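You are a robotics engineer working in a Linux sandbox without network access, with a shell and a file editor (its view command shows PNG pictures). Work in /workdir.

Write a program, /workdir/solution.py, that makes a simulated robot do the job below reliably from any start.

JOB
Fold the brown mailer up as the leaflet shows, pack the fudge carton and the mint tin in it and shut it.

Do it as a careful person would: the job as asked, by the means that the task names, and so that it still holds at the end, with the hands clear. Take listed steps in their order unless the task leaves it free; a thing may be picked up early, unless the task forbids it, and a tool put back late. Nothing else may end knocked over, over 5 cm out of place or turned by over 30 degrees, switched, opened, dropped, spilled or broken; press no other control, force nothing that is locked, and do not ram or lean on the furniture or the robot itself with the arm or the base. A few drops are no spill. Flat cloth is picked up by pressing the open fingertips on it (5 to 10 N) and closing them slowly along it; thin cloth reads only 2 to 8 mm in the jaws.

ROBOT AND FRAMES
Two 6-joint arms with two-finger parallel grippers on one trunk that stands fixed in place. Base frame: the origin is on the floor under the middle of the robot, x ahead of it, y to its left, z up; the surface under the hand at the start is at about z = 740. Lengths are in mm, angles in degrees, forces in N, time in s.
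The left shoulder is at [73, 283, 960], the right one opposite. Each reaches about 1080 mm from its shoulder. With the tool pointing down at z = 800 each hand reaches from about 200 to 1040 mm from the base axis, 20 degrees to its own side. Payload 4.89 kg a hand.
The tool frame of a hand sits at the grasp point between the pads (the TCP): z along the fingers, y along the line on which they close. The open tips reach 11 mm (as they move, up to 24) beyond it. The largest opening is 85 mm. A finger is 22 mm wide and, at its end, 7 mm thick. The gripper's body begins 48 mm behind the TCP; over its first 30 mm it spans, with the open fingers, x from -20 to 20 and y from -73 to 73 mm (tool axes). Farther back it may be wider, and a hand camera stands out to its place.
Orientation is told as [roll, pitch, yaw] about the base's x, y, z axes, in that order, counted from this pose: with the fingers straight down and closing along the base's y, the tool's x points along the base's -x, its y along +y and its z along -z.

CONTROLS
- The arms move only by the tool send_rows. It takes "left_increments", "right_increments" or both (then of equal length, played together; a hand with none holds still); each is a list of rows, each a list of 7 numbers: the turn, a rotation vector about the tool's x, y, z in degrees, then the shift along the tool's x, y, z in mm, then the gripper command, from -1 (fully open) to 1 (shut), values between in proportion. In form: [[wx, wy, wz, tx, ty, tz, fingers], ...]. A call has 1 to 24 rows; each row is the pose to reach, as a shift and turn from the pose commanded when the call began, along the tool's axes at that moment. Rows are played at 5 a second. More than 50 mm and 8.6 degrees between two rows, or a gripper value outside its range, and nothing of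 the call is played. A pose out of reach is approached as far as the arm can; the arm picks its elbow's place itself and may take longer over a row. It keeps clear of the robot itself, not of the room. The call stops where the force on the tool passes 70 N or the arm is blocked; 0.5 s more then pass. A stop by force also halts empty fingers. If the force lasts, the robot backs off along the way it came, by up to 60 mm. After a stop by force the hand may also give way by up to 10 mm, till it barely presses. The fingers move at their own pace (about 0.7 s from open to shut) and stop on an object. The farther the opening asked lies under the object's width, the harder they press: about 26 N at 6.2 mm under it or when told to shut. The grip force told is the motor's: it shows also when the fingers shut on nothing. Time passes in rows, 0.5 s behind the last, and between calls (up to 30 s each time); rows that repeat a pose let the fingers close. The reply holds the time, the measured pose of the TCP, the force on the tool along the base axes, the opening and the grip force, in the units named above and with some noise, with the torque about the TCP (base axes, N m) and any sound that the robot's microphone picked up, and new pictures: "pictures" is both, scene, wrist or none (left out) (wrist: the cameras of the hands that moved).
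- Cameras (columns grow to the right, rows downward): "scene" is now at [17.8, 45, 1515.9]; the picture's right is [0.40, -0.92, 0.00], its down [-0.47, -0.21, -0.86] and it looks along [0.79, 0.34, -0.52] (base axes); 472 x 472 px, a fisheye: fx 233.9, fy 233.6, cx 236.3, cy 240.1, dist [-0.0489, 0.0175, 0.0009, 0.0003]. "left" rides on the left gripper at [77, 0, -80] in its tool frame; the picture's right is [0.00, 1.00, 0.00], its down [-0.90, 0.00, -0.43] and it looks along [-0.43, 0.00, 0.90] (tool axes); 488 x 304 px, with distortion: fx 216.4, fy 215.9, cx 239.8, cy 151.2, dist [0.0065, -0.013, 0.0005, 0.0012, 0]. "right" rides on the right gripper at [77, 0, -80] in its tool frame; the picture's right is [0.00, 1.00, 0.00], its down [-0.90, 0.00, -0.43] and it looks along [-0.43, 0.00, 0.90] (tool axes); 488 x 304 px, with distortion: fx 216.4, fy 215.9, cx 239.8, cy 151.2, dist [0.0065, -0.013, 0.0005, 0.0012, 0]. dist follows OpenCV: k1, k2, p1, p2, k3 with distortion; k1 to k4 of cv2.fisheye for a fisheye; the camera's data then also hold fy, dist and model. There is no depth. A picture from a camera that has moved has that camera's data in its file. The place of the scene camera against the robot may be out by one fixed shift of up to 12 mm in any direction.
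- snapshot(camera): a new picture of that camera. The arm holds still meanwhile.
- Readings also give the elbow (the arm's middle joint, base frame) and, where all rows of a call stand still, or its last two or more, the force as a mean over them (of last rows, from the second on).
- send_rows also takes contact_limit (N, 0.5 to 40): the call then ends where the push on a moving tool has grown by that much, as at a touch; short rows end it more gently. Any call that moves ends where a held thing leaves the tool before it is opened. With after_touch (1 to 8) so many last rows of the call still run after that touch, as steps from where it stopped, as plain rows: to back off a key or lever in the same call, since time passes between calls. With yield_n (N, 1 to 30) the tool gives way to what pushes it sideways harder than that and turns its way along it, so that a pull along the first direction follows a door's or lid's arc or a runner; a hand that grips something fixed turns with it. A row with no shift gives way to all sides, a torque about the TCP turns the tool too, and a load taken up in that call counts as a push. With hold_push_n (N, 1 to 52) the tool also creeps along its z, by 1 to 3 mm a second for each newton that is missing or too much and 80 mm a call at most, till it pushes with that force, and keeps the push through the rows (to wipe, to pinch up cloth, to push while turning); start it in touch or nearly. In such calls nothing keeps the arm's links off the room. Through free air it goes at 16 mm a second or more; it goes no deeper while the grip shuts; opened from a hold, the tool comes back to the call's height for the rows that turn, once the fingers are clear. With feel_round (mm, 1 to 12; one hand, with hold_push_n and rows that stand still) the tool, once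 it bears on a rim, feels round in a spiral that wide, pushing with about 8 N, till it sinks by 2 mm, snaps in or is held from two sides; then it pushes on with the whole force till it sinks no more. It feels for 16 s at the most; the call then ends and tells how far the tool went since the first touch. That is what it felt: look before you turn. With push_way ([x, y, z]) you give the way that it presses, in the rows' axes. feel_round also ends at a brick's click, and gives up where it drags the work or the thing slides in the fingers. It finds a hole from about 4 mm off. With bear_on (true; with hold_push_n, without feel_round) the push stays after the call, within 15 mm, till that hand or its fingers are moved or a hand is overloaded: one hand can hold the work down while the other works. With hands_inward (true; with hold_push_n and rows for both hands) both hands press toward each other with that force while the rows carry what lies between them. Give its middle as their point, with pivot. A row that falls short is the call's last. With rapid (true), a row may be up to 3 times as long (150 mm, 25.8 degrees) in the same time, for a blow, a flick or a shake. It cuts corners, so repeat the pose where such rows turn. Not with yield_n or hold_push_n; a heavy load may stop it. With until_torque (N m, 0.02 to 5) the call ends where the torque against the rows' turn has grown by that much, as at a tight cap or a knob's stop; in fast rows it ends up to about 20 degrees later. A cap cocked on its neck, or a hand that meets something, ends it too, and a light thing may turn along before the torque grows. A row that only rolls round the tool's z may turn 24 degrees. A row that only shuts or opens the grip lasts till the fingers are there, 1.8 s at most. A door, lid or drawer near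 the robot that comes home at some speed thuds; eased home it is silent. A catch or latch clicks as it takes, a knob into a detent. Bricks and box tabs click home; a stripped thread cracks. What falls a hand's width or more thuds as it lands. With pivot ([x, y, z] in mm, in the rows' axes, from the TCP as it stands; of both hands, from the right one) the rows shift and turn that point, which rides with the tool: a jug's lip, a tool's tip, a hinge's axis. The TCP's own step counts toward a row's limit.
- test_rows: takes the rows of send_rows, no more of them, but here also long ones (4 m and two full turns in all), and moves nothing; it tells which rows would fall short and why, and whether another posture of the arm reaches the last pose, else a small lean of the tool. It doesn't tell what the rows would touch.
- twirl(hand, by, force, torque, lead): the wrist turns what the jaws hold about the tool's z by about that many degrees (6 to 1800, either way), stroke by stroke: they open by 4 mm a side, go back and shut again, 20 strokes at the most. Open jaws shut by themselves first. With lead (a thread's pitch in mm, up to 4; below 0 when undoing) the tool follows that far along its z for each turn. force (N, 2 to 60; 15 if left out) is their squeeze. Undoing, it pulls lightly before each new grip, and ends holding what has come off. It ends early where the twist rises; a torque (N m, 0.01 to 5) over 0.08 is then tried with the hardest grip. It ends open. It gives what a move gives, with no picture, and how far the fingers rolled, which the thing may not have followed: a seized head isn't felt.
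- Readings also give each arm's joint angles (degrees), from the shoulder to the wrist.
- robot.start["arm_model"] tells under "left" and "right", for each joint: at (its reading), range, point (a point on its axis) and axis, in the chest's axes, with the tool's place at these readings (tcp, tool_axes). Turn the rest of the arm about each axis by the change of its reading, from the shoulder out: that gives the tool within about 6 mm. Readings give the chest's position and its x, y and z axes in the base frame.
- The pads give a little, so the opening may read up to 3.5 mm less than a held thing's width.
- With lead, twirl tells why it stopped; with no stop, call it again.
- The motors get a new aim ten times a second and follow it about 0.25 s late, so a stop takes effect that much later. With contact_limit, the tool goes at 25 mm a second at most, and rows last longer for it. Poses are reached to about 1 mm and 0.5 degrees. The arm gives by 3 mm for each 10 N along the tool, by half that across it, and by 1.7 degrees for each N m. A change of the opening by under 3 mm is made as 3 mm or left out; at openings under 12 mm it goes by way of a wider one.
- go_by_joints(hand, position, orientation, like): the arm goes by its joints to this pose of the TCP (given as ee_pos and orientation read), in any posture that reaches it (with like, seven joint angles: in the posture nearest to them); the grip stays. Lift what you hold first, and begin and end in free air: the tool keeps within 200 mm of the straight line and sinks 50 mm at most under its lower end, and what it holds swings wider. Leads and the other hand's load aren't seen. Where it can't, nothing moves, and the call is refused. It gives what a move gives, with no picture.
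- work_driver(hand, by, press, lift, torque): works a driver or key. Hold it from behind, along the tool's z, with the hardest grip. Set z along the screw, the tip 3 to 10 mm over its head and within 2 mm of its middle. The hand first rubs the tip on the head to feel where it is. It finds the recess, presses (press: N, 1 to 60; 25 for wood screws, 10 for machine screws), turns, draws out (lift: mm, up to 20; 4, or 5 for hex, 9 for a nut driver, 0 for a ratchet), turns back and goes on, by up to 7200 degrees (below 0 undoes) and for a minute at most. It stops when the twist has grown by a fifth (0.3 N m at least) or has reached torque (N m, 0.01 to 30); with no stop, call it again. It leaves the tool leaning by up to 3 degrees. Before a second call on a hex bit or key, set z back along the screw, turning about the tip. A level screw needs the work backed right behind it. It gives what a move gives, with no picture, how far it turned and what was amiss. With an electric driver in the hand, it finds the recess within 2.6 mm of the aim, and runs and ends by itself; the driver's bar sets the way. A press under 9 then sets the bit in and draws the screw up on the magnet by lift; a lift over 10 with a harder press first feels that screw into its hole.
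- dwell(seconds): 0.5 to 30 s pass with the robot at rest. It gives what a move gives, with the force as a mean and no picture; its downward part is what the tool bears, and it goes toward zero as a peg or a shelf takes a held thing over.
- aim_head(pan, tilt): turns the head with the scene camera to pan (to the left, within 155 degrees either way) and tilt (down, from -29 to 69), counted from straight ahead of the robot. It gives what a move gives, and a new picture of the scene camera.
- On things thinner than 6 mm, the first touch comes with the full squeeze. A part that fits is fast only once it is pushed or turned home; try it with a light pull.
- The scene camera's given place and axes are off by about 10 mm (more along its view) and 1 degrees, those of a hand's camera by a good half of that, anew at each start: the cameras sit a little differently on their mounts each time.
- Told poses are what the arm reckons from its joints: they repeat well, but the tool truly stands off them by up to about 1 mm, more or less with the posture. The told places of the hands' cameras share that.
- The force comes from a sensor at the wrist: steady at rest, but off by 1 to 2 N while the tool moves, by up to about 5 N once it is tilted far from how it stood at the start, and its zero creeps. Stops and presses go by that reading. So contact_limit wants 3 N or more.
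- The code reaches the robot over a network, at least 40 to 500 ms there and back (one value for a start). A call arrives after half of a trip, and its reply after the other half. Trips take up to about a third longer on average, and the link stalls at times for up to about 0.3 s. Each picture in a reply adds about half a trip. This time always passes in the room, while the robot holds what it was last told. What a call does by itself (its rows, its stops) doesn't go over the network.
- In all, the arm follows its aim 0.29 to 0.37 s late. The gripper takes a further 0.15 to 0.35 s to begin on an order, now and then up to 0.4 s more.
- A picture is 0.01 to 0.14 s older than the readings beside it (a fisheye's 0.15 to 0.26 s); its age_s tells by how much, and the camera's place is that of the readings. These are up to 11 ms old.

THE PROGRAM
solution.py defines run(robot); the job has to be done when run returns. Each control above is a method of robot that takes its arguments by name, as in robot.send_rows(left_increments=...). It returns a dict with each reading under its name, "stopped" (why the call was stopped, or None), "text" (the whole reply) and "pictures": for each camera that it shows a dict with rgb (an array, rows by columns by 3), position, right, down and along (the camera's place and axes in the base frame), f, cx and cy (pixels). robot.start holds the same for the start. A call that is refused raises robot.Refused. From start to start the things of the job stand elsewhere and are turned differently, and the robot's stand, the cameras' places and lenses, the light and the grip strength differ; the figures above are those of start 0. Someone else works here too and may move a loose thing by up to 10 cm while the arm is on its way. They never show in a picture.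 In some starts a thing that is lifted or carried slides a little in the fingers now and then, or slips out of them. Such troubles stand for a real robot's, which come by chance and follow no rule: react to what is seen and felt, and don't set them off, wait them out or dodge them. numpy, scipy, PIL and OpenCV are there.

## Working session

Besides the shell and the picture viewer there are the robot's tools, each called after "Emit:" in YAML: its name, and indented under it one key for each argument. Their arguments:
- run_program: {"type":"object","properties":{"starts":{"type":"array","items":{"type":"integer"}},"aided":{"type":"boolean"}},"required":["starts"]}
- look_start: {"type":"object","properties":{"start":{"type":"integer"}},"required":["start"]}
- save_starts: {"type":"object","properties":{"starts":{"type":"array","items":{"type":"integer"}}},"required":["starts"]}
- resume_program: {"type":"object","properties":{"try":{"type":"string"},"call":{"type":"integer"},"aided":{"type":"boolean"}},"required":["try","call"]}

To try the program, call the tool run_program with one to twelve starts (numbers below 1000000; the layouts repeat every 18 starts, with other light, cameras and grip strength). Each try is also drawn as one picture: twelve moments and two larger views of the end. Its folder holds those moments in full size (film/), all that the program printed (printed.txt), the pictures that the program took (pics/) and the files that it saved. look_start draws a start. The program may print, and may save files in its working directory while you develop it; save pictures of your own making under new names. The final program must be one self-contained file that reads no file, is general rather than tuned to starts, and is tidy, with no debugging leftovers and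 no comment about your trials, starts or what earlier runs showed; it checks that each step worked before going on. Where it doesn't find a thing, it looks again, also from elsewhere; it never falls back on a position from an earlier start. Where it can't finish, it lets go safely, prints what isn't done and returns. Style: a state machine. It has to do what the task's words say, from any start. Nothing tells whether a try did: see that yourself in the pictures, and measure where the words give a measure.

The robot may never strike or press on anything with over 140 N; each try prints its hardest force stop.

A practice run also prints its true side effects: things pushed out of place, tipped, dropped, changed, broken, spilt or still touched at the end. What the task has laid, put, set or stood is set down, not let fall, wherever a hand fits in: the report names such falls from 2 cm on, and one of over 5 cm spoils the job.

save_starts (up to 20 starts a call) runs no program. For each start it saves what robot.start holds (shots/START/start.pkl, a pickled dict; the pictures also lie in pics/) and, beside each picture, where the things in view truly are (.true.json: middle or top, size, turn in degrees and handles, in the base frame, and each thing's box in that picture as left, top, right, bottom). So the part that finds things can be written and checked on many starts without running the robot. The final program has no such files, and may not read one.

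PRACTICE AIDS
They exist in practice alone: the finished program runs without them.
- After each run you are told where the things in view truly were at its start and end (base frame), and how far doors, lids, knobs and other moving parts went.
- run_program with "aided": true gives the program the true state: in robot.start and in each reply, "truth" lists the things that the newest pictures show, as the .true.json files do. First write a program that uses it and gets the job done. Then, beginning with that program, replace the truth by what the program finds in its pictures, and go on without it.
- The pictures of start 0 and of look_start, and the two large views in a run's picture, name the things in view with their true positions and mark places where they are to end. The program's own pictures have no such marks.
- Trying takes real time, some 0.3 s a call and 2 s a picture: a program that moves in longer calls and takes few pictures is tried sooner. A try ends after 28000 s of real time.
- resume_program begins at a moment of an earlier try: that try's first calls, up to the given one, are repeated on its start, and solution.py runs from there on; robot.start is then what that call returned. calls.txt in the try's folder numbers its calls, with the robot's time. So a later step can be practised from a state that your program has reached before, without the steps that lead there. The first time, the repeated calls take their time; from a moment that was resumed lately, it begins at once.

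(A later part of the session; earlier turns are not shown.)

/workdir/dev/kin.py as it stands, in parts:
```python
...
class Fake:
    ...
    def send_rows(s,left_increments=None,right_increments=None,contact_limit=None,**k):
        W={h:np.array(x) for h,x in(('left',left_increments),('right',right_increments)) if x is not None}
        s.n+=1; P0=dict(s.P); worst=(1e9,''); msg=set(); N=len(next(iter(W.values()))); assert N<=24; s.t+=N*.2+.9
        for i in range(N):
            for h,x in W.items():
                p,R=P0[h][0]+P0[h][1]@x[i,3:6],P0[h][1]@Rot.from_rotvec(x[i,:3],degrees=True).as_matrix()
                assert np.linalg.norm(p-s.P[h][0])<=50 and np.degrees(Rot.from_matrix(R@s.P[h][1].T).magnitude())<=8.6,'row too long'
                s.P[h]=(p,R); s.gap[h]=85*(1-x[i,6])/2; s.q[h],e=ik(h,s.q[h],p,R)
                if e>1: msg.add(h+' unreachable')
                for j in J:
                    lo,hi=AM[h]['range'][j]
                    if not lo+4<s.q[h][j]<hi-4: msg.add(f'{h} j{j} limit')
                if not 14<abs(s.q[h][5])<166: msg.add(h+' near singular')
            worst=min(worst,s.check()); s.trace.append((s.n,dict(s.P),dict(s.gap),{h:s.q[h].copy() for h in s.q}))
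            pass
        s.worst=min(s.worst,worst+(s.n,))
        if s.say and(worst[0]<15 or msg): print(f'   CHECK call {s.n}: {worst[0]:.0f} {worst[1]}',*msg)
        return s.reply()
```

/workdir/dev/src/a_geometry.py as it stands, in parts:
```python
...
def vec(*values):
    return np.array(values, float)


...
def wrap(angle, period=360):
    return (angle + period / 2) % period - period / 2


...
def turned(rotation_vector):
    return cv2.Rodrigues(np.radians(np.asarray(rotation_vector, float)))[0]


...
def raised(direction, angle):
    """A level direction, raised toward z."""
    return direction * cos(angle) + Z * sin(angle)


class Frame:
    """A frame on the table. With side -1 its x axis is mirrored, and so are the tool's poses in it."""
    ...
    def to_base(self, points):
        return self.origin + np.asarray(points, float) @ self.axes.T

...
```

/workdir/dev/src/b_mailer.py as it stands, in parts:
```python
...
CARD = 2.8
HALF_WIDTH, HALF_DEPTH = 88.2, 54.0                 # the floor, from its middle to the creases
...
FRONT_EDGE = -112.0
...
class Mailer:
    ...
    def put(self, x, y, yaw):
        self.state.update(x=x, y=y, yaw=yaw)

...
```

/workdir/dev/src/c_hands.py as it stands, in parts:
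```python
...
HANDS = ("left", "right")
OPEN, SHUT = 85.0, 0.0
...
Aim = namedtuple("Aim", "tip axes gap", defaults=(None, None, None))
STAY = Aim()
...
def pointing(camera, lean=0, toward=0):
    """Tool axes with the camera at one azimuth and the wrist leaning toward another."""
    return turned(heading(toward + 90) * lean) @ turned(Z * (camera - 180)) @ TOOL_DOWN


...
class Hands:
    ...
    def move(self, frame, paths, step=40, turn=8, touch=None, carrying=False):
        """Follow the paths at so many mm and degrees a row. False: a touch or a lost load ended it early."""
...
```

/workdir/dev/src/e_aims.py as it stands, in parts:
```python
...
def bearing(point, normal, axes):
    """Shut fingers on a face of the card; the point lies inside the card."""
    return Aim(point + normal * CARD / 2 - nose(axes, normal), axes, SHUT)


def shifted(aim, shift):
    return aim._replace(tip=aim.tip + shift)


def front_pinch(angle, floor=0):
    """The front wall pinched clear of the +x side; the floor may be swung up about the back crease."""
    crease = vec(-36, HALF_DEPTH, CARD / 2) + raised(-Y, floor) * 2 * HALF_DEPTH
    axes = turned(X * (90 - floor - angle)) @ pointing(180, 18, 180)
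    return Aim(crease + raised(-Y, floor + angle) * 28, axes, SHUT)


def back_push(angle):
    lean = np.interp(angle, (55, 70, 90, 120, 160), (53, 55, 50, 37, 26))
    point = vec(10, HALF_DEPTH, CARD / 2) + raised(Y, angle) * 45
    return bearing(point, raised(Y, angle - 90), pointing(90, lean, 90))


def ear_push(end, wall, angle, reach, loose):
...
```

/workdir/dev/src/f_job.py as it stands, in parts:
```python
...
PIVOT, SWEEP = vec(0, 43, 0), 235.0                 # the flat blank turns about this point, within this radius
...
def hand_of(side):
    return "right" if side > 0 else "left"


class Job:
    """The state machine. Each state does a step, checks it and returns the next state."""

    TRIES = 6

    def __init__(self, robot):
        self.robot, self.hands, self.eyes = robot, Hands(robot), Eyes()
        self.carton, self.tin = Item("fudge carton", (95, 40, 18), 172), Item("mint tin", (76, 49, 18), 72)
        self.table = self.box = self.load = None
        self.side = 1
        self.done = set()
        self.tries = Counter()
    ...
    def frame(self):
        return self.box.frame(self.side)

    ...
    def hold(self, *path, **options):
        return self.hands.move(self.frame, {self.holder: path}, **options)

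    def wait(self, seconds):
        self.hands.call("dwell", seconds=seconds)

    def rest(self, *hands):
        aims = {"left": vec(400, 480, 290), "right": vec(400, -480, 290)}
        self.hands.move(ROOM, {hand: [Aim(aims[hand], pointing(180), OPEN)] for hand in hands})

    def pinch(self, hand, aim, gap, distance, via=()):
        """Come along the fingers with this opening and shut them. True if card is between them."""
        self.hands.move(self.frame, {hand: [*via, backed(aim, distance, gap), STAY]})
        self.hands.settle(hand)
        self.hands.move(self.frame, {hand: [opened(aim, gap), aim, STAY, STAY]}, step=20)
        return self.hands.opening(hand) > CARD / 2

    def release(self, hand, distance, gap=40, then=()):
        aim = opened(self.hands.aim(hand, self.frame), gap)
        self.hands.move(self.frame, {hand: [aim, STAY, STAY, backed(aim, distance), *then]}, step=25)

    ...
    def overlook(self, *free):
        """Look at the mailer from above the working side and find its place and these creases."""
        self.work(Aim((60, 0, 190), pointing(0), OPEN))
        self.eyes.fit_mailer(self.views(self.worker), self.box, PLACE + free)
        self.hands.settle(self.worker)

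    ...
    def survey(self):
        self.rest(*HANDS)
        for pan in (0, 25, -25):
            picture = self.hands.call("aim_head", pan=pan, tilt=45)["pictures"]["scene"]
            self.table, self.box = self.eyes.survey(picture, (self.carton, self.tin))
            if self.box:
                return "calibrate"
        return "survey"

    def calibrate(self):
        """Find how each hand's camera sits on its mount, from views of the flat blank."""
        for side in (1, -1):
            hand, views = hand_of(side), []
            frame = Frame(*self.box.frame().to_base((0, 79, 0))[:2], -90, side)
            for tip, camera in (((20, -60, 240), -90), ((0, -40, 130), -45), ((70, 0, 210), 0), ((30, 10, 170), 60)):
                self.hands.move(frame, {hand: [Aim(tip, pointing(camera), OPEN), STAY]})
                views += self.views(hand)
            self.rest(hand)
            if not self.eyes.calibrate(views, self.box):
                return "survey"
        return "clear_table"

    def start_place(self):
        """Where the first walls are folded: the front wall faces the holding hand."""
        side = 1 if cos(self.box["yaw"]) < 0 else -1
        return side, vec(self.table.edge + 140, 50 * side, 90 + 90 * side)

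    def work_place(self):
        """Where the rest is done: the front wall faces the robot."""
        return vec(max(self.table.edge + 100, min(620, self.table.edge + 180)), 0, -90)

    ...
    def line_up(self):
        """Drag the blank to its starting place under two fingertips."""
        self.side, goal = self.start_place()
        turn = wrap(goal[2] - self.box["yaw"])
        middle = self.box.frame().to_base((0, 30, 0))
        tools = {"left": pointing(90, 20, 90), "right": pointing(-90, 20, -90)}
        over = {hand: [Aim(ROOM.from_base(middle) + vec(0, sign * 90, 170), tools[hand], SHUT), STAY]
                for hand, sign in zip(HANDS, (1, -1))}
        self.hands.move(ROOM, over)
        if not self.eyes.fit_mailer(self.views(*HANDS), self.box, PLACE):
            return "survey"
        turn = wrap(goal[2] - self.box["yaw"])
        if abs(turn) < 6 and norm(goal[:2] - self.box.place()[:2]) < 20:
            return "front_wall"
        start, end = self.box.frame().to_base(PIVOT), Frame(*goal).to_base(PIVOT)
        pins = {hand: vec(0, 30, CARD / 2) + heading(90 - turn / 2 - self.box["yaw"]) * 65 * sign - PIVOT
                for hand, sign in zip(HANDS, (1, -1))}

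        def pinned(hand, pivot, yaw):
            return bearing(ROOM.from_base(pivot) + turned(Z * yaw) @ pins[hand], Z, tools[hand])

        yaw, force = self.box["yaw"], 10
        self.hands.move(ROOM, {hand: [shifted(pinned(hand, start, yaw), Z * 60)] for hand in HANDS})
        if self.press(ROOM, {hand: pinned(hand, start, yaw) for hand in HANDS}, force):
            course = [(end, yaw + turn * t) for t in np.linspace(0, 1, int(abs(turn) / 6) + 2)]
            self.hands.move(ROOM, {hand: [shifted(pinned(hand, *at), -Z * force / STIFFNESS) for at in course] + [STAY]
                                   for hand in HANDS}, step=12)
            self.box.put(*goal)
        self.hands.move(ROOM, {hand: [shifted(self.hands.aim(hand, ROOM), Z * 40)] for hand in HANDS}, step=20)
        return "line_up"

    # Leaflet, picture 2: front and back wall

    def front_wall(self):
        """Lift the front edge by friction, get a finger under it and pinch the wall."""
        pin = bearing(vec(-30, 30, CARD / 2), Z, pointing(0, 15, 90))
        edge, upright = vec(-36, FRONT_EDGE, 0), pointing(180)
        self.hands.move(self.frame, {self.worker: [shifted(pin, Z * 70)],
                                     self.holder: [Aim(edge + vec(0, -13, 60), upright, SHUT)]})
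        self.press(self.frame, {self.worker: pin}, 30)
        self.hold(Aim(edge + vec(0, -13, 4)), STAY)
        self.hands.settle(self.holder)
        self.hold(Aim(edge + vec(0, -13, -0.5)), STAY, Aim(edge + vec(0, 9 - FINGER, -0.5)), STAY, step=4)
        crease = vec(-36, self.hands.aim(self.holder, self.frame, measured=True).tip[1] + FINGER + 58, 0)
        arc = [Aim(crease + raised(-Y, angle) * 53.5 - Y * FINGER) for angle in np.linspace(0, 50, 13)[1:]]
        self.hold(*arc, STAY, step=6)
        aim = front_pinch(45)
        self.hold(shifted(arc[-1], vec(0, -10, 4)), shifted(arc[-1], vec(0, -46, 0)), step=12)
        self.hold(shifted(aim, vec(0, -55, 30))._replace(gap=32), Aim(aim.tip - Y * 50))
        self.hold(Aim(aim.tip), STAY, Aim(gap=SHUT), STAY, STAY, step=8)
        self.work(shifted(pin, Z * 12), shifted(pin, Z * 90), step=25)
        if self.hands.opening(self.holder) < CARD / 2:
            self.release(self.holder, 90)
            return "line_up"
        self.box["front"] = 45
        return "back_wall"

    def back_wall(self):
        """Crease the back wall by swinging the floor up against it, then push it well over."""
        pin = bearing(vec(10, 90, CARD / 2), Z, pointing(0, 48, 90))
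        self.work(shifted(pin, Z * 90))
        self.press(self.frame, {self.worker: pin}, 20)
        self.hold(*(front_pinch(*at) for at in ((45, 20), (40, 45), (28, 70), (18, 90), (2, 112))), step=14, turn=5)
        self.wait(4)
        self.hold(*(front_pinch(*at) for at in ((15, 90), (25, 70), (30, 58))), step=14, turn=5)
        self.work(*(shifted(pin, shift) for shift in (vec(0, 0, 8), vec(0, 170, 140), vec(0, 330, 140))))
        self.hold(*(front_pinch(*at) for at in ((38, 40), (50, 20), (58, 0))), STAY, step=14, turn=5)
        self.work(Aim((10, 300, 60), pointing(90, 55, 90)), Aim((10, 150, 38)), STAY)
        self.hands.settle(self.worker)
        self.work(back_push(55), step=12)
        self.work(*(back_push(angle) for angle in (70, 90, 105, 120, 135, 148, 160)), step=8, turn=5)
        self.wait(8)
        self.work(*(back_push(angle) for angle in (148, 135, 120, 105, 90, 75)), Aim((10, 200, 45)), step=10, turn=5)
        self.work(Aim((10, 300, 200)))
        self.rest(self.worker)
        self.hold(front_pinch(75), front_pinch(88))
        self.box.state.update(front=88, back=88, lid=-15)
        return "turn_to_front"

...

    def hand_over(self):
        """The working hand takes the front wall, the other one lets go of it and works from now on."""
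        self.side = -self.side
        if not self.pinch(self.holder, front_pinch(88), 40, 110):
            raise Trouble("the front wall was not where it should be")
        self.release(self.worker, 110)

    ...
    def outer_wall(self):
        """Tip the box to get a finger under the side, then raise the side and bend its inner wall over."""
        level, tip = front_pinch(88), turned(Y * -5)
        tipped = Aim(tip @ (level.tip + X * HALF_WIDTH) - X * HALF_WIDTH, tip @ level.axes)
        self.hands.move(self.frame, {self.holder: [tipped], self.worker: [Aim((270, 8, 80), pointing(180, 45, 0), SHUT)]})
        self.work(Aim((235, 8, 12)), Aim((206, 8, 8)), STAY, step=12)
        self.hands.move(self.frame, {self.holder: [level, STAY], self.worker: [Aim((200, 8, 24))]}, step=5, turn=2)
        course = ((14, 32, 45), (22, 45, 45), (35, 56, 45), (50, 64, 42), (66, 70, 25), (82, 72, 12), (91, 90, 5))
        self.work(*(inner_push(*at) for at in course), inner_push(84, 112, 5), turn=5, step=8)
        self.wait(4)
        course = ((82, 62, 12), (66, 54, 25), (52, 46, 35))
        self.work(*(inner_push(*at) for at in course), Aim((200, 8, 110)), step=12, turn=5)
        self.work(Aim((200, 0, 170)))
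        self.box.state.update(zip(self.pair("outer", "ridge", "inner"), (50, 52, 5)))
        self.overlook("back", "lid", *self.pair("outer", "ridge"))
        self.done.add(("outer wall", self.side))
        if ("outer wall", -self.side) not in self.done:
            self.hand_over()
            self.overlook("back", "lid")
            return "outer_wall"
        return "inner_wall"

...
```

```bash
            if abs(self.hands.opening(hand) - width + 1) < 3 and self.hands.reply[hand + "_grasp_force"] > 3:
                self.load = item
                return True
        self.hands.move(frame, {hand: [Aim(gap=min(OPEN, width + 30)), STAY, STAY, Aim(Z * 100)]})
        return False

    def carry(self, item, frame, way, goal):
        """Take the held item over these waypoints and set it down with its middle at the goal."""
        hand, width = self.worker, self.hands.gap[self.worker] + 2.5
        lift = shifted(self.hands.aim(hand, frame), Z * 14)
        arrived = self.hands.move(frame, {hand: [lift, *way, shifted(goal, Z * 19), STAY]}, step=25, carrying=True)
        if arrived:
            self.hands.settle(hand)
            self.hands.move(frame, {hand: [shifted(goal, Z * 5)]}, touch=4, carrying=True)
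            self.hands.move(frame, {hand: [Aim(gap=min(OPEN, width + 7)), STAY, STAY, STAY]})
        self.load = None
        here = self.hands.aim(hand, frame)
        item.state.update(zip("xy", frame.to_base(here.tip)))
        self.hands.move(frame, {hand: [Aim(vec(*here.tip[:2], 130))]}, step=25)
        return arrived

    def pack(self, item, across, y):
        """Set an item down in the box, lengthwise from side to side."""
        self.side = 1 if item.state["y"] < self.box["y"] else -1
        self.overlook("lid")
        if not self.pick(item, across):
            return False
        axes = pointing(0 if across else -90)
        start = self.frame.from_base(item.middle())
        beside = [Aim((200, -20, 21), axes)] if start[0] > 200 else []
        rise = Aim(vec(*(beside[0].tip if beside else start)[:2], 85))
        way = [*beside, rise, Aim((0, y - 8, 85), axes), Aim((0, y, 60))]
        if not self.carry(item, self.frame, way, Aim(vec(0, y, CARD), axes)):
            return False
        item.foot, item.state["yaw"] = CARD, self.box["yaw"]
        return True

    def pack_carton(self):
        return "push_carton" if self.pack(self.carton, 1, 0) else "pack_carton"

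    def push_carton(self):
        """Slide the carton to the back wall with two fingertips."""
        axes = pointing(-90, 6, 90)
        self.work(Aim((0, -36, 110), axes, 44), STAY)
        self.eyes.fit_item(self.views(self.worker), self.carton)
        self.hands.settle(self.worker)
        self.work(Aim((0, -36, 10)), step=15)
        self.work(Aim((0, 0, 10)), STAY, step=5)
        self.work(Aim((0, -8, 12)), Aim((0, -20, 130)))
        self.overlook("lid")
        self.eyes.fit_item(self.views(self.worker), self.carton)
        self.rest(self.worker)
        return "pack_tin"

    def pack_tin(self):
        if not self.pack(self.tin, 0, -19):
            return "pack_tin"
        self.overlook("lid")
        self.eyes.fit_item(self.views(self.worker), self.tin)
        self.rest(self.worker)
        self.side = -1
        return "wing"

    # Pictures 6 and 7: wings, flap and lid

    def lid_slope(self):
        return self.box["back"] + self.box["lid"]

    def wing(self):
        """Turn a wing in by a pinch, then plough it nearly flat so that it stays at a right angle."""
        self.overlook("lid", "flap")
        self.work(Aim((200, -20, 190), pointing(-90)))
        grip = side_pinch()
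        if not self.pinch(self.holder, grip, 40, 70, via=[shifted(backed(grip, 110, 40), vec(-20, 0, 20))]):
            raise Trouble("the side wall was not where it should be")
        lid = self.lid_slope()
        flat = wing_pinch(lid, 0)
        self.pinch(self.worker, flat, 60, 70, via=[shifted(backed(flat, 70, 60), vec(30, -60, 60))])
        self.work(*(wing_pinch(lid, angle) for angle in (20, 40, 60, 80, 95, 108)), *[STAY] * 4)
        self.work(wing_pinch(lid, 84), wing_pinch(lid, 60))
        self.release(self.worker, 60, 30, then=[backed(wing_plough(lid, 50, 12), 50, wing_plough(lid, 50, 12).gap), STAY])
        self.hands.settle(self.worker)
        course = ((50, 12), (62, 12), (75, 11), (90, 10), (105, 8), (120, 4), (135, 0), (150, 0), (160, 0))
        self.work(*(wing_plough(lid, *at) for at in course), step=5)
        self.wait(4)
        away = [wing_plough(lid, *at) for at in ((145, 1, 33), (130, 3, 38), (115, 6, 48), (100, 10, 60))]
        self.work(*away, backed(away[-1], 80), step=12)
        self.work(Aim((220, -30, 200), pointing(-60, 20, 0)))
        self.box["wing", self.side] = 92
        self.eyes.fit_mailer(self.views(self.worker), self.box, ("lid", *self.pair("wing")))
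        self.done.add(("wing", self.side))
        if ("wing", -self.side) not in self.done:
            self.release(self.holder, 90, then=[Aim((-200, -20, 190), pointing(-90))])
            self.rest(self.worker)
            self.side = -self.side
            return "wing"
        return "flap"

    def flap(self):
        """Crease the flap by a pinch and lead the lid part of the way down."""
        lid = self.lid_slope()
        flat = flap_pinch(lid, 0)
        self.pinch(self.worker, flat, 60, 60, via=[Aim(backed(flat, 60).tip + vec(50, -20, 10), pointing(0), 60)])
        course = ((lid - 4, 30), (lid - 8, 60), (lid - 12, 85), (lid - 14, 108))
        self.work(*(flap_pinch(*at) for at in course), *[STAY] * 4)
        self.work(*(flap_pinch(*at) for at in ((lid - 8, 85), (lid, 60), ((lid + 102) / 2, 54), (102, 50))), STAY)
        self.release(self.holder, 60, then=[Aim((-220, -20, 170), pointing(-135))])
        self.work(*(flap_pinch(*at) for at in ((115, 45), (130, 38), (144, 32))), step=15)
        self.wait(3)
        self.work(flap_pinch(130, 42), flap_pinch(116, 52), step=25)
        self.release(self.worker, 76, then=[Aim((120, -90, 230), pointing(-90, 20, -90))])
        self.box.state.update(lid=116 - self.box["back"], flap=50)
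        return "shut"

    def shut(self):
        """With one hand behind the box, steer the flap in behind the front wall and press the lid home."""
        self.work(Aim((190, -20, 170), pointing(0, 20, 0), OPEN), STAY)
        self.eyes.fit_mailer(self.views(*HANDS), self.box, PLACE + ("lid", "flap"))
        lid, flap = self.lid_slope(), self.box["flap"]
        backstop = turned(Y * -7) @ pointing(90, 14, 90)
        self.hold(Aim((-180, 70, 150), pointing(135), SHUT), Aim((0, 100, 110), backstop), Aim((0, 85, 48)), STAY, step=30)
        self.hands.settle(self.holder)
        self.hold(Aim((0, 66.5, 48)), STAY, step=8)
        first = flap_push(lid, flap)
        self.work(Aim((150, -80, 200), pointing(-45, 25, -45), first.gap), shifted(first, vec(0, -10, 40)), STAY)
        self.hands.settle(self.worker)
        course = ((128, flap + 2), (136, 68), (140, 84), (143, 98), (146, 111), (152, 112), (158, 111))
        self.work(first, *(flap_push(*at) for at in course), STAY, step=4)
        course = ((159, 122, 56), (162, 115, 66), (170, 105, 70), (178, 100, 70), (183, 100, 70))
        self.work(*(lid_push(*at) for at in course), step=4)
        self.wait(5)
        self.work(shifted(lid_push(*course[-1]), Z * 20), Aim((150, -60, 170)), step=20)
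        self.hold(Aim((0, 85, 48)), Aim((0, 100, 110)), Aim((-200, 60, 150), pointing(150)))
        self.rest(self.holder)
        self.box.state.update(lid=90, flap=90)
        self.overlook("lid")
        self.rest(self.worker)
        return None

    def let_go_safely(self):
        """Set down what is carried, open both hands and raise them."""
        try:
            if self.load:
                here = self.hands.aim(self.worker, ROOM)
                self.hands.move(ROOM, {self.worker: [Aim(here.tip * (1, 1, 0) + Z * 5)]}, touch=4, carrying=True)
            for hand in HANDS:
                here = self.hands.aim(hand, ROOM)
                gap = min(OPEN, self.hands.opening(hand) + 15)
                away = backed(here, max(0, 130 - here.tip[2]))
                self.hands.move(ROOM, {hand: [Aim(gap=gap), STAY, STAY, STAY, away]}, step=20)
        except (Trouble, self.robot.Refused) as trouble:
            print("The hands could not be drawn back (%s)." % trouble)


def run(robot):
    Job(robot).run()
E
cat > d_eyes.py <<'E'
# ------------------------------------------------------------------------------------------------- the eyes

class Eyes:
    def view(self, reply, hand):
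        return reply


E
cat > z_dev.py <<'E'


# ======================================================================================== DEV OVERLAY
import pickle, base64, time, traceback
np.set_printoptions(precision=1, suppress=True, linewidth=200)
DEV = dict(truth=True, stop=None, resume=None, log=False, edges={})
#CONFIG
TRUE_NAMES = {'front wall': 'front', 'back wall': 'back', 'lid': 'lid', 'tuck flap': 'flap'}
for _w, _s in (('right', 1), ('left', -1)):
    for _a, _b in (('front ear', 'front ear'), ('back ear', 'back ear'), ('outer wall', 'outer'), ('wall top', 'ridge'), ('inner wall', 'inner'), ('lid wing', 'wing')):
        TRUE_NAMES[_w + ' ' + _a] = (_b, _s)
def short(k): return k[:2].upper() if isinstance(k, str) else 'RL'[k[1] < 0] + ''.join(w[0] for w in k[0].split()).upper()
def fake(robot): return type(robot).__name__ == 'Fake'
def things(T): return {t['name'].replace('brown mailer ', ''): t for t in (T.get('things', T) if isinstance(T, dict) else T or [])}
def true_state(D):
    S = {TRUE_NAMES[n]: t['now'] for n, t in D.items() if n in TRUE_NAMES and 'now' in t}
    m = D.get('brown mailer')
    if m:
        yaw = m['yaw']; A = []
        if m['tilt'] < 3:
            for n, v in (('tuck flap', None), ('back wall', None), ('front wall', None)):
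                if n in D and 'axis' in D[n]:
                    A.append(wrap(np.degrees(np.arctan2(D[n]['axis'][1], D[n]['axis'][0])) - yaw, 180))
        S.update(x=m['centre'][0], y=m['centre'][1], yaw=yaw + (np.clip(np.mean(A), -.5, .5) if A else 0))
    return S
class Spy:
    def __init__(s, robot): s.r = robot; s.n = 0; s.start = robot.start; s.Refused = robot.Refused; s.last = robot.start
    def __getattr__(s, name):
        f = getattr(s.r, name)
        def g(**k):
            r = f(**k); s.n += 1; s.last = r
            ex = [l[:110] for l in r['text'].split('\n') if l.startswith('heard') or 'short' in l or 'reach' in l]
            st = r.get('stopped')
            if ex or st and 'left the tool' not in st and 'as was asked' not in st: print('   [%d]' % s.n, (st or '')[:90], *ex)
            return r
        return g
JOB = None
def truth_now():
    if fake(JOB.robot.r): return {}
    return things(JOB.robot.snapshot(camera='scene').get('truth'))
def show(tag='', D=None):
    if fake(JOB.robot.r): return
    D = truth_now() if D is None else D; S = true_state(D); o = []
    if 'x' in S and JOB.box: o.append('d%s %.1f t%d' % (JOB.frame.from_base((S['x'], S['y'], 740))[:2], wrap(S['yaw'] - JOB.box['yaw']), D['brown mailer']['tilt']))
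    o += ['%s=%.0f' % (short(k), v) for k, v in S.items() if k not in PLACE and abs(v) > 3.5 and not (abs(v - 90) < 2.5 and JOB.box and JOB.box[k] in (88, 90, 92) and 'inner wall' in str(JOB.done))]
    for it in (JOB.carton, JOB.tin):
        t = D.get(it.name)
        if t and JOB.box and norm(vec(*t['centre']) - JOB.frame.origin) < 120: o.append('%s%s %.0f' % (it.name[0], JOB.box.frame().from_base(t['centre']), wrap(t['yaw'] - JOB.box['yaw'], 180)))
    print('  T[%d] %s' % (JOB.robot.n, tag), *o)
def hands_log(tag=''):
    H = JOB.hands; f = JOB.frame if JOB.box else ROOM
    if not fake(JOB.robot.r): print('  H[%d] %s' % (JOB.robot.n, tag), *['%s%s e%s F%s g%.1f' % (h[0].upper(), H.aim(h, f, True).tip, H.aim(h, f, True).tip - H.aim(h, f).tip, H.force(h, f), H.opening(h)) for h in HANDS if H.aim(h, f).tip[2] < 200])
RECORDS = []
def record(kind, views, **k):
    if fake(JOB.robot.r): return
    RECORDS.append(0); D = {}
    for v in views: D.update(things(getattr(v, 'truth', None)))
    pickle.dump(dict(kind=kind, n=JOB.robot.n, state=JOB.now, side=JOB.side, replies=[v.dev for v in views], truth=D, **k), open('look_%03d.pkl' % JOB.robot.n, 'wb'))
    return D
class DevView: pass
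class DevTable:
    def __init__(s, edge): s.edge = edge
    def spots(s): return [vec(x, y, TABLE) for x in np.arange(s.edge + 90, s.edge + 330, 20) for y in np.arange(-500, 501, 20)]
RealEyes = Eyes
class Eyes(RealEyes):
    def view(self, reply, hand):
        v = DevView() if DEV['truth'] or fake(JOB.robot.r) else RealEyes.view(self, reply, hand)
        v.truth = reply.get('truth'); v.dev = ({k: x for k, x in reply.items() if k not in ('text', 'truth')}, hand)
        return v
    def survey(self, picture, items):
        if fake(JOB.robot.r): D = things(JOB.robot.r.layout)
        else:
            D = things(JOB.robot.last.get('truth')); pickle.dump(dict(kind='survey', picture=picture, truth=D), open('look_%03d.pkl' % JOB.robot.n, 'wb'))
        if not DEV['truth'] and not fake(JOB.robot.r): return RealEyes.survey(self, picture, items)
        S = true_state(D)
        for it in items: t = D[it.name]; it.state.update(x=t['centre'][0], y=t['centre'][1], yaw=t['yaw'])
        table = DevTable(JOB.robot.r.edge) if fake(JOB.robot.r) else RealEyes.survey(self, picture, [Item(i.name, i.size, i.hue) for i in items])[0]
        return table, Mailer(S['x'], S['y'], S['yaw'])
    def calibrate(self, views, box):
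        record('calibrate', views, before=dict(box.state))
        return True if DEV['truth'] or fake(JOB.robot.r) else RealEyes.calibrate(self, views, box)
    def fit_mailer(self, views, box, free, **k):
        if fake(JOB.robot.r): return True
        D = record('mailer', views, before=dict(box.state), free=free, k=k, mounts=getattr(self, 'mounts', None), items=[(dict(i.state), i.foot) for i in (JOB.carton, JOB.tin)])
        if not DEV['truth']:
            t = time.process_time(); ok = RealEyes.fit_mailer(self, views, box, free, **k); S = true_state(D)
            print('  fit[%d]' % JOB.robot.n, ok, *['%s=%.1f(%+.1f)' % (short(k), box[k], wrap(box[k] - S[k]) if k in S else np.nan) for k in free], '%.1fs' % (time.process_time() - t))
            return ok
        D2 = truth_now(); D2.update(D); show('look', D2); S = true_state(D2)
        box.state.update({k: S[k] for k in free if k in S})
        return True
    def fit_item(self, views, item, *a, **k):
        if fake(JOB.robot.r): return True
        D = record('item', views, before=dict(item.state), name=item.name, foot=item.foot, mounts=getattr(self, 'mounts', None), box=dict(JOB.box.state)); t = D.get(item.name)
        if not DEV['truth']:
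            ok = RealEyes.fit_item(self, views, item, *a, **k)
            print('  item[%d]' % JOB.robot.n, item.name, ok, vec(*item.state.values()), t and (vec(*item.state.values())[:2] - t['centre'][:2], round(wrap(item.state['yaw'] - t['yaw'], 180), 1), t['tilt']))
            return ok
        t = t or truth_now().get(item.name)
        if t: print('  item[%d]' % JOB.robot.n, item.name, t['centre'], t['yaw'], t['tilt'], 'moved', vec(*t['centre'])[:2] - item.middle()[:2]); item.state.update(x=t['centre'][0], y=t['centre'][1], yaw=t['yaw'])
        return bool(t)
def freeze(o):
    if isinstance(o, (Mailer, Item, Eyes, DevTable, Hands)) or type(o).__name__ == 'Table': return ('obj', type(o).__name__, {k: freeze(v) for k, v in vars(o).items() if k not in ('robot', 'reply')})
    return o
def thaw(o):
    if isinstance(o, tuple) and len(o) == 3 and isinstance(o[0], str) and o[0] == 'obj':
        x = object.__new__(globals()[o[1]]); vars(x).update({k: thaw(v) for k, v in o[2].items()}); return x
    return o
RealJob = Job
class Job(RealJob):
    def step(self, state):
        self.now = state
        if state == DEV['stop'] or (state, self.side) == DEV['stop']: return None
        print('== %s %+d call %d t=%.0f' % (state, self.side, self.robot.n, self.hands.reply['time']))
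        if not fake(self.robot.r):
            pickle.dump((state, self.robot.n, {k: freeze(v) for k, v in vars(self).items() if k not in ('robot', 'load')}), open('state_%03d.pkl' % self.robot.n, 'wb'))
        return RealJob.step(self, state)
    def wait(self, seconds):
        RealJob.wait(self, seconds)
        if DEV['log']: hands_log('wait'); show('wait')
    def pinch(self, hand, *a, **k):
        ok = RealJob.pinch(self, hand, *a, **k)
        if DEV['log']: hands_log('pinch')
        return ok or fake(self.robot.r)
    def press(self, *a, **k):
        ok = RealJob.press(self, *a, **k)
        if DEV['log']: hands_log('press')
        return ok or fake(self.robot.r)
def run(robot):
    global JOB
    JOB = Job(Spy(robot)); state = 'survey'
    if DEV['resume']:
        state, JOB.robot.n, saved = pickle.loads(base64.b64decode(DEV['resume']))
        for k, v in saved.items():
            x = thaw(v)
            if k in ('hands', 'eyes'): vars(getattr(JOB, k)).update(vars(x))
            else: setattr(JOB, k, x)
        JOB.tries.clear()
    try: JOB.run(state)
    except Exception: traceback.print_exc(file=__import__('sys').stdout)
    print('END call', JOB.robot.n, 't', JOB.hands.reply['time'])
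    if JOB.box and JOB.robot.start.get('truth') is not None: show('end')
E
cd ..; cat > bd <<'E'
#!/usr/bin/env python3
"""bd [final] [key=value ...] [resume=RUN:CALL] [patch=file.py]"""
import sys,glob,base64,py_compile,pickle
src=''.join(open(f).read() for f in sorted(glob.glob('/workdir/dev/src/[a-f]_*.py')))
if 'final' not in sys.argv:
    cfg={}; extra=''
    for a in sys.argv[1:]:
        k,v=a.split('=',1)
        if k=='resume':
            r,c=v.split(':'); f=glob.glob(f'/workdir/runs/{r}*/**/state_{int(c):03d}.pkl',recursive=True)[0]
            cfg[k]=base64.b64encode(open(f,'rb').read()).decode(); print('resume',f,pickle.load(open(f,'rb'))[:2])
        elif k=='patch': extra+=open(v).read()
        else:
            try: cfg[k]=eval(v)
            except NameError: cfg[k]=v
    src+=open('/workdir/dev/src/z_dev.py').read().replace('#CONFIG',f'DEV.update({cfg!r})')+extra
open('/workdir/solution.py','w').write(src); py_compile.compile('/workdir/solution.py',doraise=True)
E
chmod +x bd
cat > off2.py <<'E'
"""off2.py start edge [callA callB]: kinematic dry run of ../solution.py"""
import sys,pickle,kin,numpy as np,cv2,lay
from scipy.spatial import cKDTree
s=int(sys.argv[1]); kin.Fake.edge=int(sys.argv[2])
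G={}; exec(open('/workdir/solution.py').read(),G)
PT={}
for n,p in G['PANELS'].items():
    P=np.array(p.outline,np.float32); g=np.stack(np.meshgrid(*[np.linspace(P[:,i].min(),P[:,i].max(),int(np.ptp(P[:,i])/4)+2) for i in(0,1)]),-1).reshape(-1,2)
    PT[n]=np.c_[g,np.zeros(len(g))][[cv2.pointPolygonTest(P,(float(x),float(y)),True)>-.1 for x,y in g]]
def obst(p,l,S):
    b=G['JOB'].box
    if not b or G['JOB'].now in('turn_to_front','back_wall'): return []
    T={n:v for n,v in b.panel_poses().items() if abs(v[0][2,2]-1)>.01 or v[1][2]>743}
    if not T: return []
    Q=np.vstack([PT[n]@R.T+t for n,(R,t) in T.items()]); N=np.concatenate([[G['short'](n)]*len(PT[n]) for n in T])
    m=(l!='pad')&(l!='back'); d,i=cKDTree(Q).query(p[m]); k=d.argmin()
    return [(d[k]+8,f'{l[m][k]}-{N[i[k]]}+8')]
f=kin.Fake(pickle.load(open(f'/workdir/shots/{s}/start.pkl','rb')),obst); f.layout=list(lay.layout(s).values())
rep=f.reply
def reply():
    r=rep(); r['pictures']={'scene':None}
    for h in('left','right'): r[h+'_finger_gap']=max(r[h+'_finger_gap'],2.8); r[h+'_grasp_force']=20
    r['text']='click'
    return r
f.reply=reply
G['run'](f); print('worst',f.worst,'t',round(f.t))
if len(sys.argv)>3:
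    for n,P,g,q in f.trace:
        if int(sys.argv[3])<=n<=int(sys.argv[4]): print(n,*[f"{h[0]} {P[h][0].round()} {q[h].round()}" for h in P])
E
sed -i 's/if contact_limit and min(s.pts(h)\[0\]\[:,2\].min() for h in W)<743.5: break/pass/' kin.py
./bd; time python3 off2.py 0 440
```

```text
== survey +1 call 0 t=0
== calibrate +1 call 2 t=3
== clear_table +1 call 20 t=36
== line_up +1 call 20 t=36
== line_up +1 call 28 t=49
== front_wall +1 call 31 t=51
   CHECK call 26: 27 Llink-table+10 left j6 limit
   CHECK call 27: 27 Llink-table+10 left j6 limit
== back_wall +1 call 41 t=76
   CHECK call 32: 18 Rlink-table+10 left j6 limit
   CHECK call 35: 53 Llink-table+10 left j6 limit
   CHECK call 43: 59 Llink-table+10 left j6 limit
== turn_to_front +1 call 58 t=120
== ears +1 call 61 t=129
   CHECK call 46: 13 Lknuckle-FR+8
   CHECK call 47: 13 Lknuckle-FR+8
   CHECK call 48: 13 Rknuckle-RFE+8
   CHECK call 49: 13 Lknuckle-FR+8
   CHECK call 50: 13 Lknuckle-FR+8
   CHECK call 51: 9 Rlink-RW+8
   CHECK call 52: 12 Rlink-RW+8
   CHECK call 53: 13 Lknuckle-FR+8
   CHECK call 54: 13 Lknuckle-FR+8
   CHECK call 55: 13 Lknuckle-FR+8
   CHECK call 56: 13 Lknuckle-FR+8
   CHECK call 57: 13 Rknuckle-FR+8
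   CHECK call 58: 13 Rknuckle-FR+8
== ears -1 call 78 t=167
   CHECK call 59: 13 Rknuckle-FR+8
   CHECK call 60: 13 Rknuckle-FR+8
   CHECK call 61: 13 Lknuckle-LFE+8
   CHECK call 62: 13 Rknuckle-FR+8
   CHECK call 63: 13 Rknuckle-FR+8
   CHECK call 64: 9 Llink-LW+8
   CHECK call 65: 12 Llink-LW+8
   CHECK call 66: 13 Rknuckle-FR+8
   CHECK call 67: 13 Rknuckle-FR+8
== straighten -1 call 90 t=196
   CHECK call 68: 13 Rknuckle-FR+8
   CHECK call 69: 13 Rknuckle-FR+8
   CHECK call 70: 13 Rknuckle-FR+8
   CHECK call 71: 13 Rknuckle-FR+8
   CHECK call 72: 13 Rknuckle-FR+8
== outer_wall -1 call 96 t=210
   CHECK call 73: 13 Rknuckle-FR+8
   CHECK call 74: 14 Rknuckle-FR+8
   CHECK call 75: 14 Rknuckle-FR+8
   CHECK call 76: 13 Rknuckle-FR+8
   CHECK call 77: 13 Rknuckle-FR+8
   CHECK call 78: 13 Rknuckle-FR+8
   CHECK call 79: 13 Rknuckle-FR+8
   CHECK call 80: 13 Rknuckle-FR+8
   CHECK call 81: 13 Rknuckle-FR+8
   CHECK call 82: 13 Rknuckle-FR+8
   CHECK call 83: 13 Rknuckle-FR+8
   CHECK call 84: 13 Rknuckle-FR+8
   CHECK call 85: 13 Lknuckle-FR+8
   CHECK call 86: 13 Lknuckle-FR+8
== outer_wall +1 call 113 t=251
   CHECK call 87: 13 Lknuckle-FR+8
   CHECK call 88: 14 Lknuckle-FR+8
   CHECK call 89: 14 Lknuckle-FR+8
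   CHECK call 90: 13 Lknuckle-FR+8
   CHECK call 91: 13 Lknuckle-FR+8
   CHECK call 92: 13 Lknuckle-FR+8
   CHECK call 93: 13 Lknuckle-FR+8
   CHECK call 94: 13 Lknuckle-FR+8
   CHECK call 95: 13 Lknuckle-FR+8
   CHECK call 96: 13 Lknuckle-FR+8
== inner_wall +1 call 125 t=284
   CHECK call 97: 13 Lknuckle-FR+8
   CHECK call 98: 13 Lknuckle-FR+8
   CHECK call 99: 13 Lknuckle-FR+8
   CHECK call 100: 8 Rlink-RI+8
   CHECK call 101: 8 Rlink-RI+8
   CHECK call 102: 9 Rlink-RI+8
   CHECK call 103: 8 Rlink-RI+8
   CHECK call 104: 9 Rlink-RI+8
   CHECK call 105: 13 Lknuckle-FR+8
   CHECK call 106: 13 Lknuckle-FR+8
   CHECK call 107: 13 Lknuckle-FR+8
   CHECK call 108: 13 Rknuckle-FR+8
   CHECK call 109: 13 Rknuckle-FR+8
== inner_wall -1 call 140 t=322
   CHECK call 110: 13 Rknuckle-FR+8
   CHECK call 111: 13 Rknuckle-FR+8
   CHECK call 112: 13 Rknuckle-FR+8
   CHECK call 113: 8 Llink-LI+8
   CHECK call 114: 8 Llink-LI+8
   CHECK call 115: 9 Llink-LI+8
   CHECK call 116: 8 Llink-LI+8
   CHECK call 117: 9 Llink-LI+8
   CHECK call 118: 13 Rknuckle-FR+8
== pack_carton -1 call 152 t=357
   CHECK call 129: 13 Llink-LI+8
   CHECK call 130: 9 Llink-LI+8
== push_carton -1 call 166 t=380
   CHECK call 133: 14 Lknuckle-FR+8
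   CHECK call 134: 11 Lbox-LI+8
== pack_tin -1 call 175 t=398
== wing -1 call 193 t=433
   CHECK call 156: 13 Lknuckle-LW+8
   CHECK call 157: 12 Llink-LW+8
   CHECK call 160: 9 Lknuckle-LW+8
   CHECK call 161: 9 Lknuckle-LW+8
   CHECK call 162: 9 Lknuckle-LW+8
== wing +1 call 211 t=484
   CHECK call 171: 13 Rknuckle-RW+8
   CHECK call 172: 12 Rlink-RW+8
   CHECK call 175: 9 Rknuckle-RW+8
   CHECK call 176: 9 Rknuckle-RW+8
   CHECK call 177: 9 Rknuckle-RW+8
== flap +1 call 227 t=529
   CHECK call 181: 13 palm-box
   CHECK call 183: 13 palm-box
== shut +1 call 236 t=555
   CHECK call 193: 8 Rlink-FL+8
   CHECK call 194: 8 Rlink-FL+8
   CHECK call 195: 8 Rlink-FL+8
END call 253 t 600.5000000000005
worst (np.float64(8.169927324393717), 'Rlink-RI+8', 100) t 601
real	0m44.717s
user	0m44.725s
sys	0m0.120s
```

```bash
cd /workdir/dev; sed -i 's/worst\[0\]<15 or msg/worst[0]<getattr(s,"lim",15) or msg/' kin.py; sed -i 's/^f.reply=reply/f.reply=reply; f.lim=8/' off2.py
python3 - <<'E'
import re
p='/workdir/dev/src/f_job.py'; s=open(p).read()
s=s.replace("50 * side, 90 + 90 * side)","50 * side, 90 + 105 * side)")
s=s.replace('''        turn = wrap(goal[2] - self.box["yaw"])
        middle =''','''        middle =''')
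s=s.replace('''        start, end = self.box.frame().to_base(PIVOT), Frame(*goal).to_base(PIVOT)
''','''        start, end = self.box.frame().to_base(PIVOT), Frame(*goal).to_base(PIVOT)
        turn = np.clip(turn, -70, 70)
''')
s=s.replace('''            self.box.put(*goal)
''','''            self.box.put(*(end - turned(Z * (yaw + turn)) @ PIVOT)[:2], yaw + turn)
''')
open(p,'w').write(s)
E
./bd stop=ears; for a in "8 410" "15 620" "9 440" "4 560"; do echo "--- $a"; python3 off2.py $a 1 200 > /tmp/o.txt; grep -v '^[0-9]' /tmp/o.txt | grep -v "^== \(surv\|calib\|clear\)"; python3 - <<'E'
import re,numpy as np
Q=[[float(x) for x in re.findall(r'-?\d+\.?\d*',l)] for l in open('/tmp/o.txt') if l[0].isdigit()]
Q=np.array(Q); print('L',Q[:,4:11].min(0),Q[:,4:11].max(0)); print('R',Q[:,14:21].min(0),Q[:,14:21].max(0))
E
done
```

```text
--- 8 410
== line_up -1 call 34 t=56
== line_up +1 call 42 t=70
== front_wall +1 call 45 t=72
   CHECK call 37: 27 Llink-table+10 left j6 limit
   CHECK call 38: 27 Llink-table+10 left j6 limit
== back_wall +1 call 55 t=96
   CHECK call 43: 18 Rlink-table+10 left j6 limit
   CHECK call 46: 53 Llink-table+10 left j6 limit
== turn_to_front +1 call 72 t=141
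END call 75 t 149.20000000000002
worst (np.float64(18.106592780153278), 'Rlink-table+10', 42) t 149
L [ -33.  -23.    0.   36.   65.   44. -191.] [ 30.  59.   0. 124. 157.  93.  25.]
R [ -33.  -23.    0.   75.   85.   36. -136.] [ 25.  43.   0. 123. 156.  90.  24.]
--- 15 620
   CHECK call 2: 289 Rknuckle-table+10 right unreachable right j3 limit
   CHECK call 3: 179 Rknuckle-table+10 right j3 limit
   CHECK call 4: 193 Rknuckle-table+10 right unreachable right j3 limit
   CHECK call 5: 219 Rknuckle-table+10 right unreachable
   CHECK call 6: 122 Rarm-table right j3 limit
   CHECK call 31: 105 Rarm-table right j1 limit right j3 limit
   CHECK call 32: 94 Rknuckle-table+10 right j1 limit right j3 limit
   CHECK call 33: 84 Rknuckle-table+10 right j1 limit right j3 limit
   CHECK call 34: 56 Rknuckle-table+10 right j1 limit right j3 limit
   CHECK call 35: 56 Rknuckle-table+10 right j1 limit right j3 limit
   CHECK call 36: 68 Rknuckle-table+10 right j1 limit right j3 limit
   CHECK call 37: 54 Rknuckle-table+10 right j1 limit right j3 limit
   CHECK call 38: 54 Rknuckle-table+10 right j1 limit right j3 limit
   CHECK call 39: 79 Rknuckle-table+10 right j1 limit right j3 limit
   CHECK call 40: 101 Rarm-table right j1 limit right j3 limit
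   CHECK call 41: 95 Rarm-table right j1 limit right j3 limit
== line_up +1 call 58 t=99
   CHECK call 42: 117 Rarm-table right j3 limit
   CHECK call 43: 67 box-box right j3 limit
   CHECK call 44: 54 Rknuckle-table+10 right j3 limit
   CHECK call 45: 42 Lknuckle-table+10 right j3 limit
   CHECK call 46: 42 Lknuckle-table+10 right j1 limit right j3 limit
   CHECK call 47: 62 Lknuckle-table+10 right j1 limit right j3 limit
== line_up -1 call 66 t=115
   CHECK call 48: 84 box-box right j1 limit right j3 limit
== front_wall -1 call 69 t=117
   CHECK call 49: 58 link-link right j1 limit right j3 limit
   CHECK call 52: 37 Lknuckle-table+10 right j1 limit right j3 limit
   CHECK call 53: 37 Lknuckle-table+10 right j1 limit right j3 limit
   CHECK call 54: 32 link-link right j1 limit right j3 limit
   CHECK call 55: 37 Lknuckle-table+10 right j1 limit right j3 limit
   CHECK call 56: 27 Rlink-table+10 right j6 limit right j1 limit right j3 limit
   CHECK call 57: 27 Rlink-table+10 right j6 limit right j1 limit right j3 limit
== back_wall -1 call 79 t=141
   CHECK call 62: 18 Llink-table+10 right j6 limit right unreachable right j1 limit right j3 limit
   CHECK call 63: 18 Llink-table+10 right unreachable right j3 limit
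   CHECK call 65: 53 Rlink-table+10 right j6 limit
== turn_to_front -1 call 96 t=186
END call 99 t 194.6999999999999
worst (np.float64(18.106592780153278), 'Llink-table+10', 61) t 195
L [ -33.  -23.    0.   36.   66.   37. -141.] [ 18.  63.   0. 123. 173.  90.  11.]
R [ -33.  -23.    0. -123.  -32.   44. -187.] [ 29. 127.   0. 123. 141.  96.  31.]
--- 9 440
== line_up +1 call 20 t=35
== line_up +1 call 28 t=50
== line_up +1 call 36 t=59
== front_wall +1 call 39 t=61
   CHECK call 32: 27 Llink-table+10 left j6 limit
   CHECK call 33: 27 Llink-table+10 left j6 limit
== back_wall +1 call 49 t=85
   CHECK call 38: 18 Rlink-table+10 left j6 limit
   CHECK call 41: 53 Llink-table+10 left j6 limit
== turn_to_front +1 call 66 t=130
END call 69 t 138.3
worst (np.float64(18.106592780153278), 'Rlink-table+10', 37) t 138
L [ -33.  -23.    0.   23.   59.   44. -190.] [ 34.  65.   0. 123. 153.  93.  33.]
R [ -33.  -23.    0.   84.   84.   36. -135.] [ 23.  45.   0. 123. 152.  90.  21.]
--- 4 560
== line_up +1 call 34 t=57
== line_up -1 call 42 t=72
== front_wall -1 call 45 t=74
   CHECK call 37: 27 Rlink-table+10 right j6 limit
   CHECK call 38: 27 Rlink-table+10 right j6 limit
== back_wall -1 call 55 t=98
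   CHECK call 43: 18 Llink-table+10 right unreachable right j6 limit
   CHECK call 44: 18 Llink-table+10 right unreachable right j3 limit
   CHECK call 46: 51 Rarm-table right j1 limit right j6 limit right j3 limit
   CHECK call 54: 53 Rarm-table right j3 limit right j1 limit
== turn_to_front -1 call 72 t=143
   CHECK call 55: 67 Rarm-table right j3 limit right j1 limit
END call 75 t 151.20000000000002
worst (np.float64(18.106592780153278), 'Llink-table+10', 42) t 151
L [ -33.  -23.    0.   56.   75.   36. -135.] [ 20.  56.   0. 123. 140.  90.  17.]
R [ -33.  -23.    0. -104.   30.   44. -188.] [ 28. 133.   0. 123. 142.  95.  36.]
```

```bash
cd /workdir/dev; python3 - <<'E'
p='/workdir/dev/src/e_aims.py'; s=open(p).read()
a=s.index('def front_pinch'); b=s.index('def back_push')
s=s[:a]+'''def front_pinch(angle, floor=0):
    """The front wall pinched to move the blank; the floor may be swung up about the back crease."""
    crease = vec(30, HALF_DEPTH, CARD / 2) + raised(-Y, floor) * 2 * HALF_DEPTH
    return Aim(crease + raised(-Y, floor + angle) * 28, pointing(0, 90 - floor - angle, -90), SHUT)


def front_hold(angle=88):
    """The front wall pinched by a hand that keeps clear of the +x side."""
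    tip = vec(-36, -HALF_DEPTH, CARD / 2) + raised(-Y, angle) * 28
    return Aim(tip, turned(X * (90 - angle)) @ pointing(180, 18, 180), SHUT)


'''+s[b:]
s=s.replace("point = vec(10, HALF_DEPTH, CARD / 2) + raised(Y, angle) * 45","point = vec(20, HALF_DEPTH, CARD / 2) + raised(Y, angle) * 45")
open(p,'w').write(s)
p='/workdir/dev/src/f_job.py'; s=open(p).read()
s=s.replace("50 * side, 90 + 105 * side)","50 * side, 90 + 90 * side)")
s=s.replace('''            if self.box:
                return "calibrate"''','''            if self.box:
                return "clear_table"''')
a=s.index('    def calibrate(self)'); b=s.index('    def start_place')
cal=s[a:b]; s=s[:a]+s[b:]
cal='''    def calibrate(self):
        """Find how each hand's camera sits on its mount, from views of the flat blank."""
        self.rest(*HANDS)
        for side in (1, -1):
            hand, views = hand_of(side), []
            frame = Frame(*self.box.frame().to_base((0, 79, 0))[:2], -90, side)
            for tip, camera in (((20, -60, 230), -90), ((0, -40, 120), -45), ((70, 0, 200), 0), ((30, 10, 160), 50)):
                self.hands.move(frame, {hand: [Aim(tip, pointing(camera), OPEN), STAY]})
                views += self.views(hand)
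            self.rest(hand)
            if not self.eyes.calibrate(views, self.box):
                return "survey"
        self.done.add("calibrated")
        return "line_up"

'''
s=s.replace("    # Leaflet, picture 2",cal+"    # Leaflet, picture 2")
s=s.replace('''            return "front_wall"
        start, end''','''            return "front_wall" if "calibrated" in self.done else "calibrate"
        start, end''')
s=s.replace("bearing(vec(-30, 30, CARD / 2), Z, pointing(0, 15, 90))","bearing(vec(30, 30, CARD / 2), Z, pointing(0, 15, 90))")
s=s.replace("edge, upright = vec(-36, FRONT_EDGE, 0), pointing(180)","edge, upright = vec(30, FRONT_EDGE, 0), pointing(0)")
s=s.replace("crease = vec(-36, self","crease = vec(30, self")
s=s.replace("bearing(vec(10, 90, CARD / 2)","bearing(vec(-10, 90, CARD / 2)")
s=s.replace("Aim((10, 300, 60), pointing(90, 55, 90)), Aim((10, 150, 38))","Aim((20, 300, 60), pointing(90, 55, 90)), Aim((20, 150, 38))").replace("Aim((10, 200, 45))","Aim((20, 200, 45))").replace("Aim((10, 300, 200))","Aim((20, 300, 200))")
a=s.index('        self.hold(front_pinch(75), front_pinch(88))'); b=s.index('    def hand_over')
s=s[:a]+'''        self.box.state.update(back=88, lid=-15)
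        return "turn_to_front"

    def turn_to_front(self):
        """Turn the front wall to the robot, crease it well and let go."""
        self.hold(front_pinch(70), front_pinch(84))
        self.box.put(*self.work_place())
        self.hold(front_pinch(84), STAY, step=20, turn=5)
        self.hold(*(shifted(front_pinch(angle), -Z) for angle in (100, 112, 124)))
        self.wait(3)
        self.hold(*(shifted(front_pinch(angle), -Z) for angle in (105, 88, 72)), STAY)
        self.release(self.holder, 90, 50)
        self.box["front"] = 72
        return "take_hold"

    def take_hold(self):
        """Pinch the front wall so as to hold the box for the other hand."""
        self.hold(Aim((-110, -70, 190), pointing(180, 18, 180), 60))
        self.overlook("front", "back", "lid")
        if not self.pinch(self.holder, front_hold(self.box["front"]), 60, 90):
            self.release(self.holder, 90, 60)
            return "take_hold"
        self.hold(front_hold((self.box["front"] + 88) / 2), front_hold(), STAY)
        self.box["front"] = 88
        self.overlook("back", "lid")
        return "ears"

'''+s[b:]
s=s.replace("self.pinch(self.holder, front_pinch(88), 40, 110)","self.pinch(self.holder, front_hold(), 40, 110)").replace("level, tip = front_pinch(88)","level, tip = front_hold()")
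s=s.replace("TRIES = 6","TRIES = 8")
open(p,'w').write(s)
E
cat > jr.py <<'E'
import re,numpy as np
Q=[[float(x) for x in re.findall(r'-?\d+\.?\d*',l)] for l in open('/tmp/o.txt') if l[0].isdigit()]
Q=np.array(Q); print('L',Q[:,4:11].min(0),Q[:,4:11].max(0)); print('R',Q[:,14:21].min(0),Q[:,14:21].max(0))
E
./bd stop=ears; for a in "8 410" "15 620" "16 560"; do echo "--- $a"; python3 off2.py $a 1 200 > /tmp/o.txt; grep -v '^[0-9]' /tmp/o.txt | grep -v "^== "|head -12; python3 jr.py; done
```

```text
--- 8 410
END call 98 t 186.29999999999998
worst (np.float64(11.548729694403773), 'Lknuckle-FR+8', 72) t 186
L [ -33.  -23.    0.   65.   86.   45. -112.] [ 41.  53.   0. 130. 178. 108. 127.]
R [ -33.  -23.    0.   91.   97.   35. -126.] [ 28.  42.   0. 128. 170.  90.  27.]
--- 15 620
END call 114 t 221.59999999999997
worst (np.float64(11.548729694403773), 'Rknuckle-FR+8', 85) t 222
L [ -33.  -23.    0.   54.   95.   35. -123.] [ 21.  59.   0. 123. 173.  90.  20.]
R [ -33.  -23.    0.   23.   64.   45. -119.] [ 32.  76.   0. 123. 167. 110. 120.]
--- 16 560
END call 76 t 156.39999999999998
worst (np.float64(11.548729694403773), 'Rknuckle-FR+8', 55) t 156
L [ -33.  -23.    0.   71.   98.   35. -121.] [ 22.  53.   0. 123. 152.  90.  22.]
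R [ -33.  -23.    0.   44.   77.   45. -117.] [ 35.  62.   0. 123. 173. 110. 123.]
```

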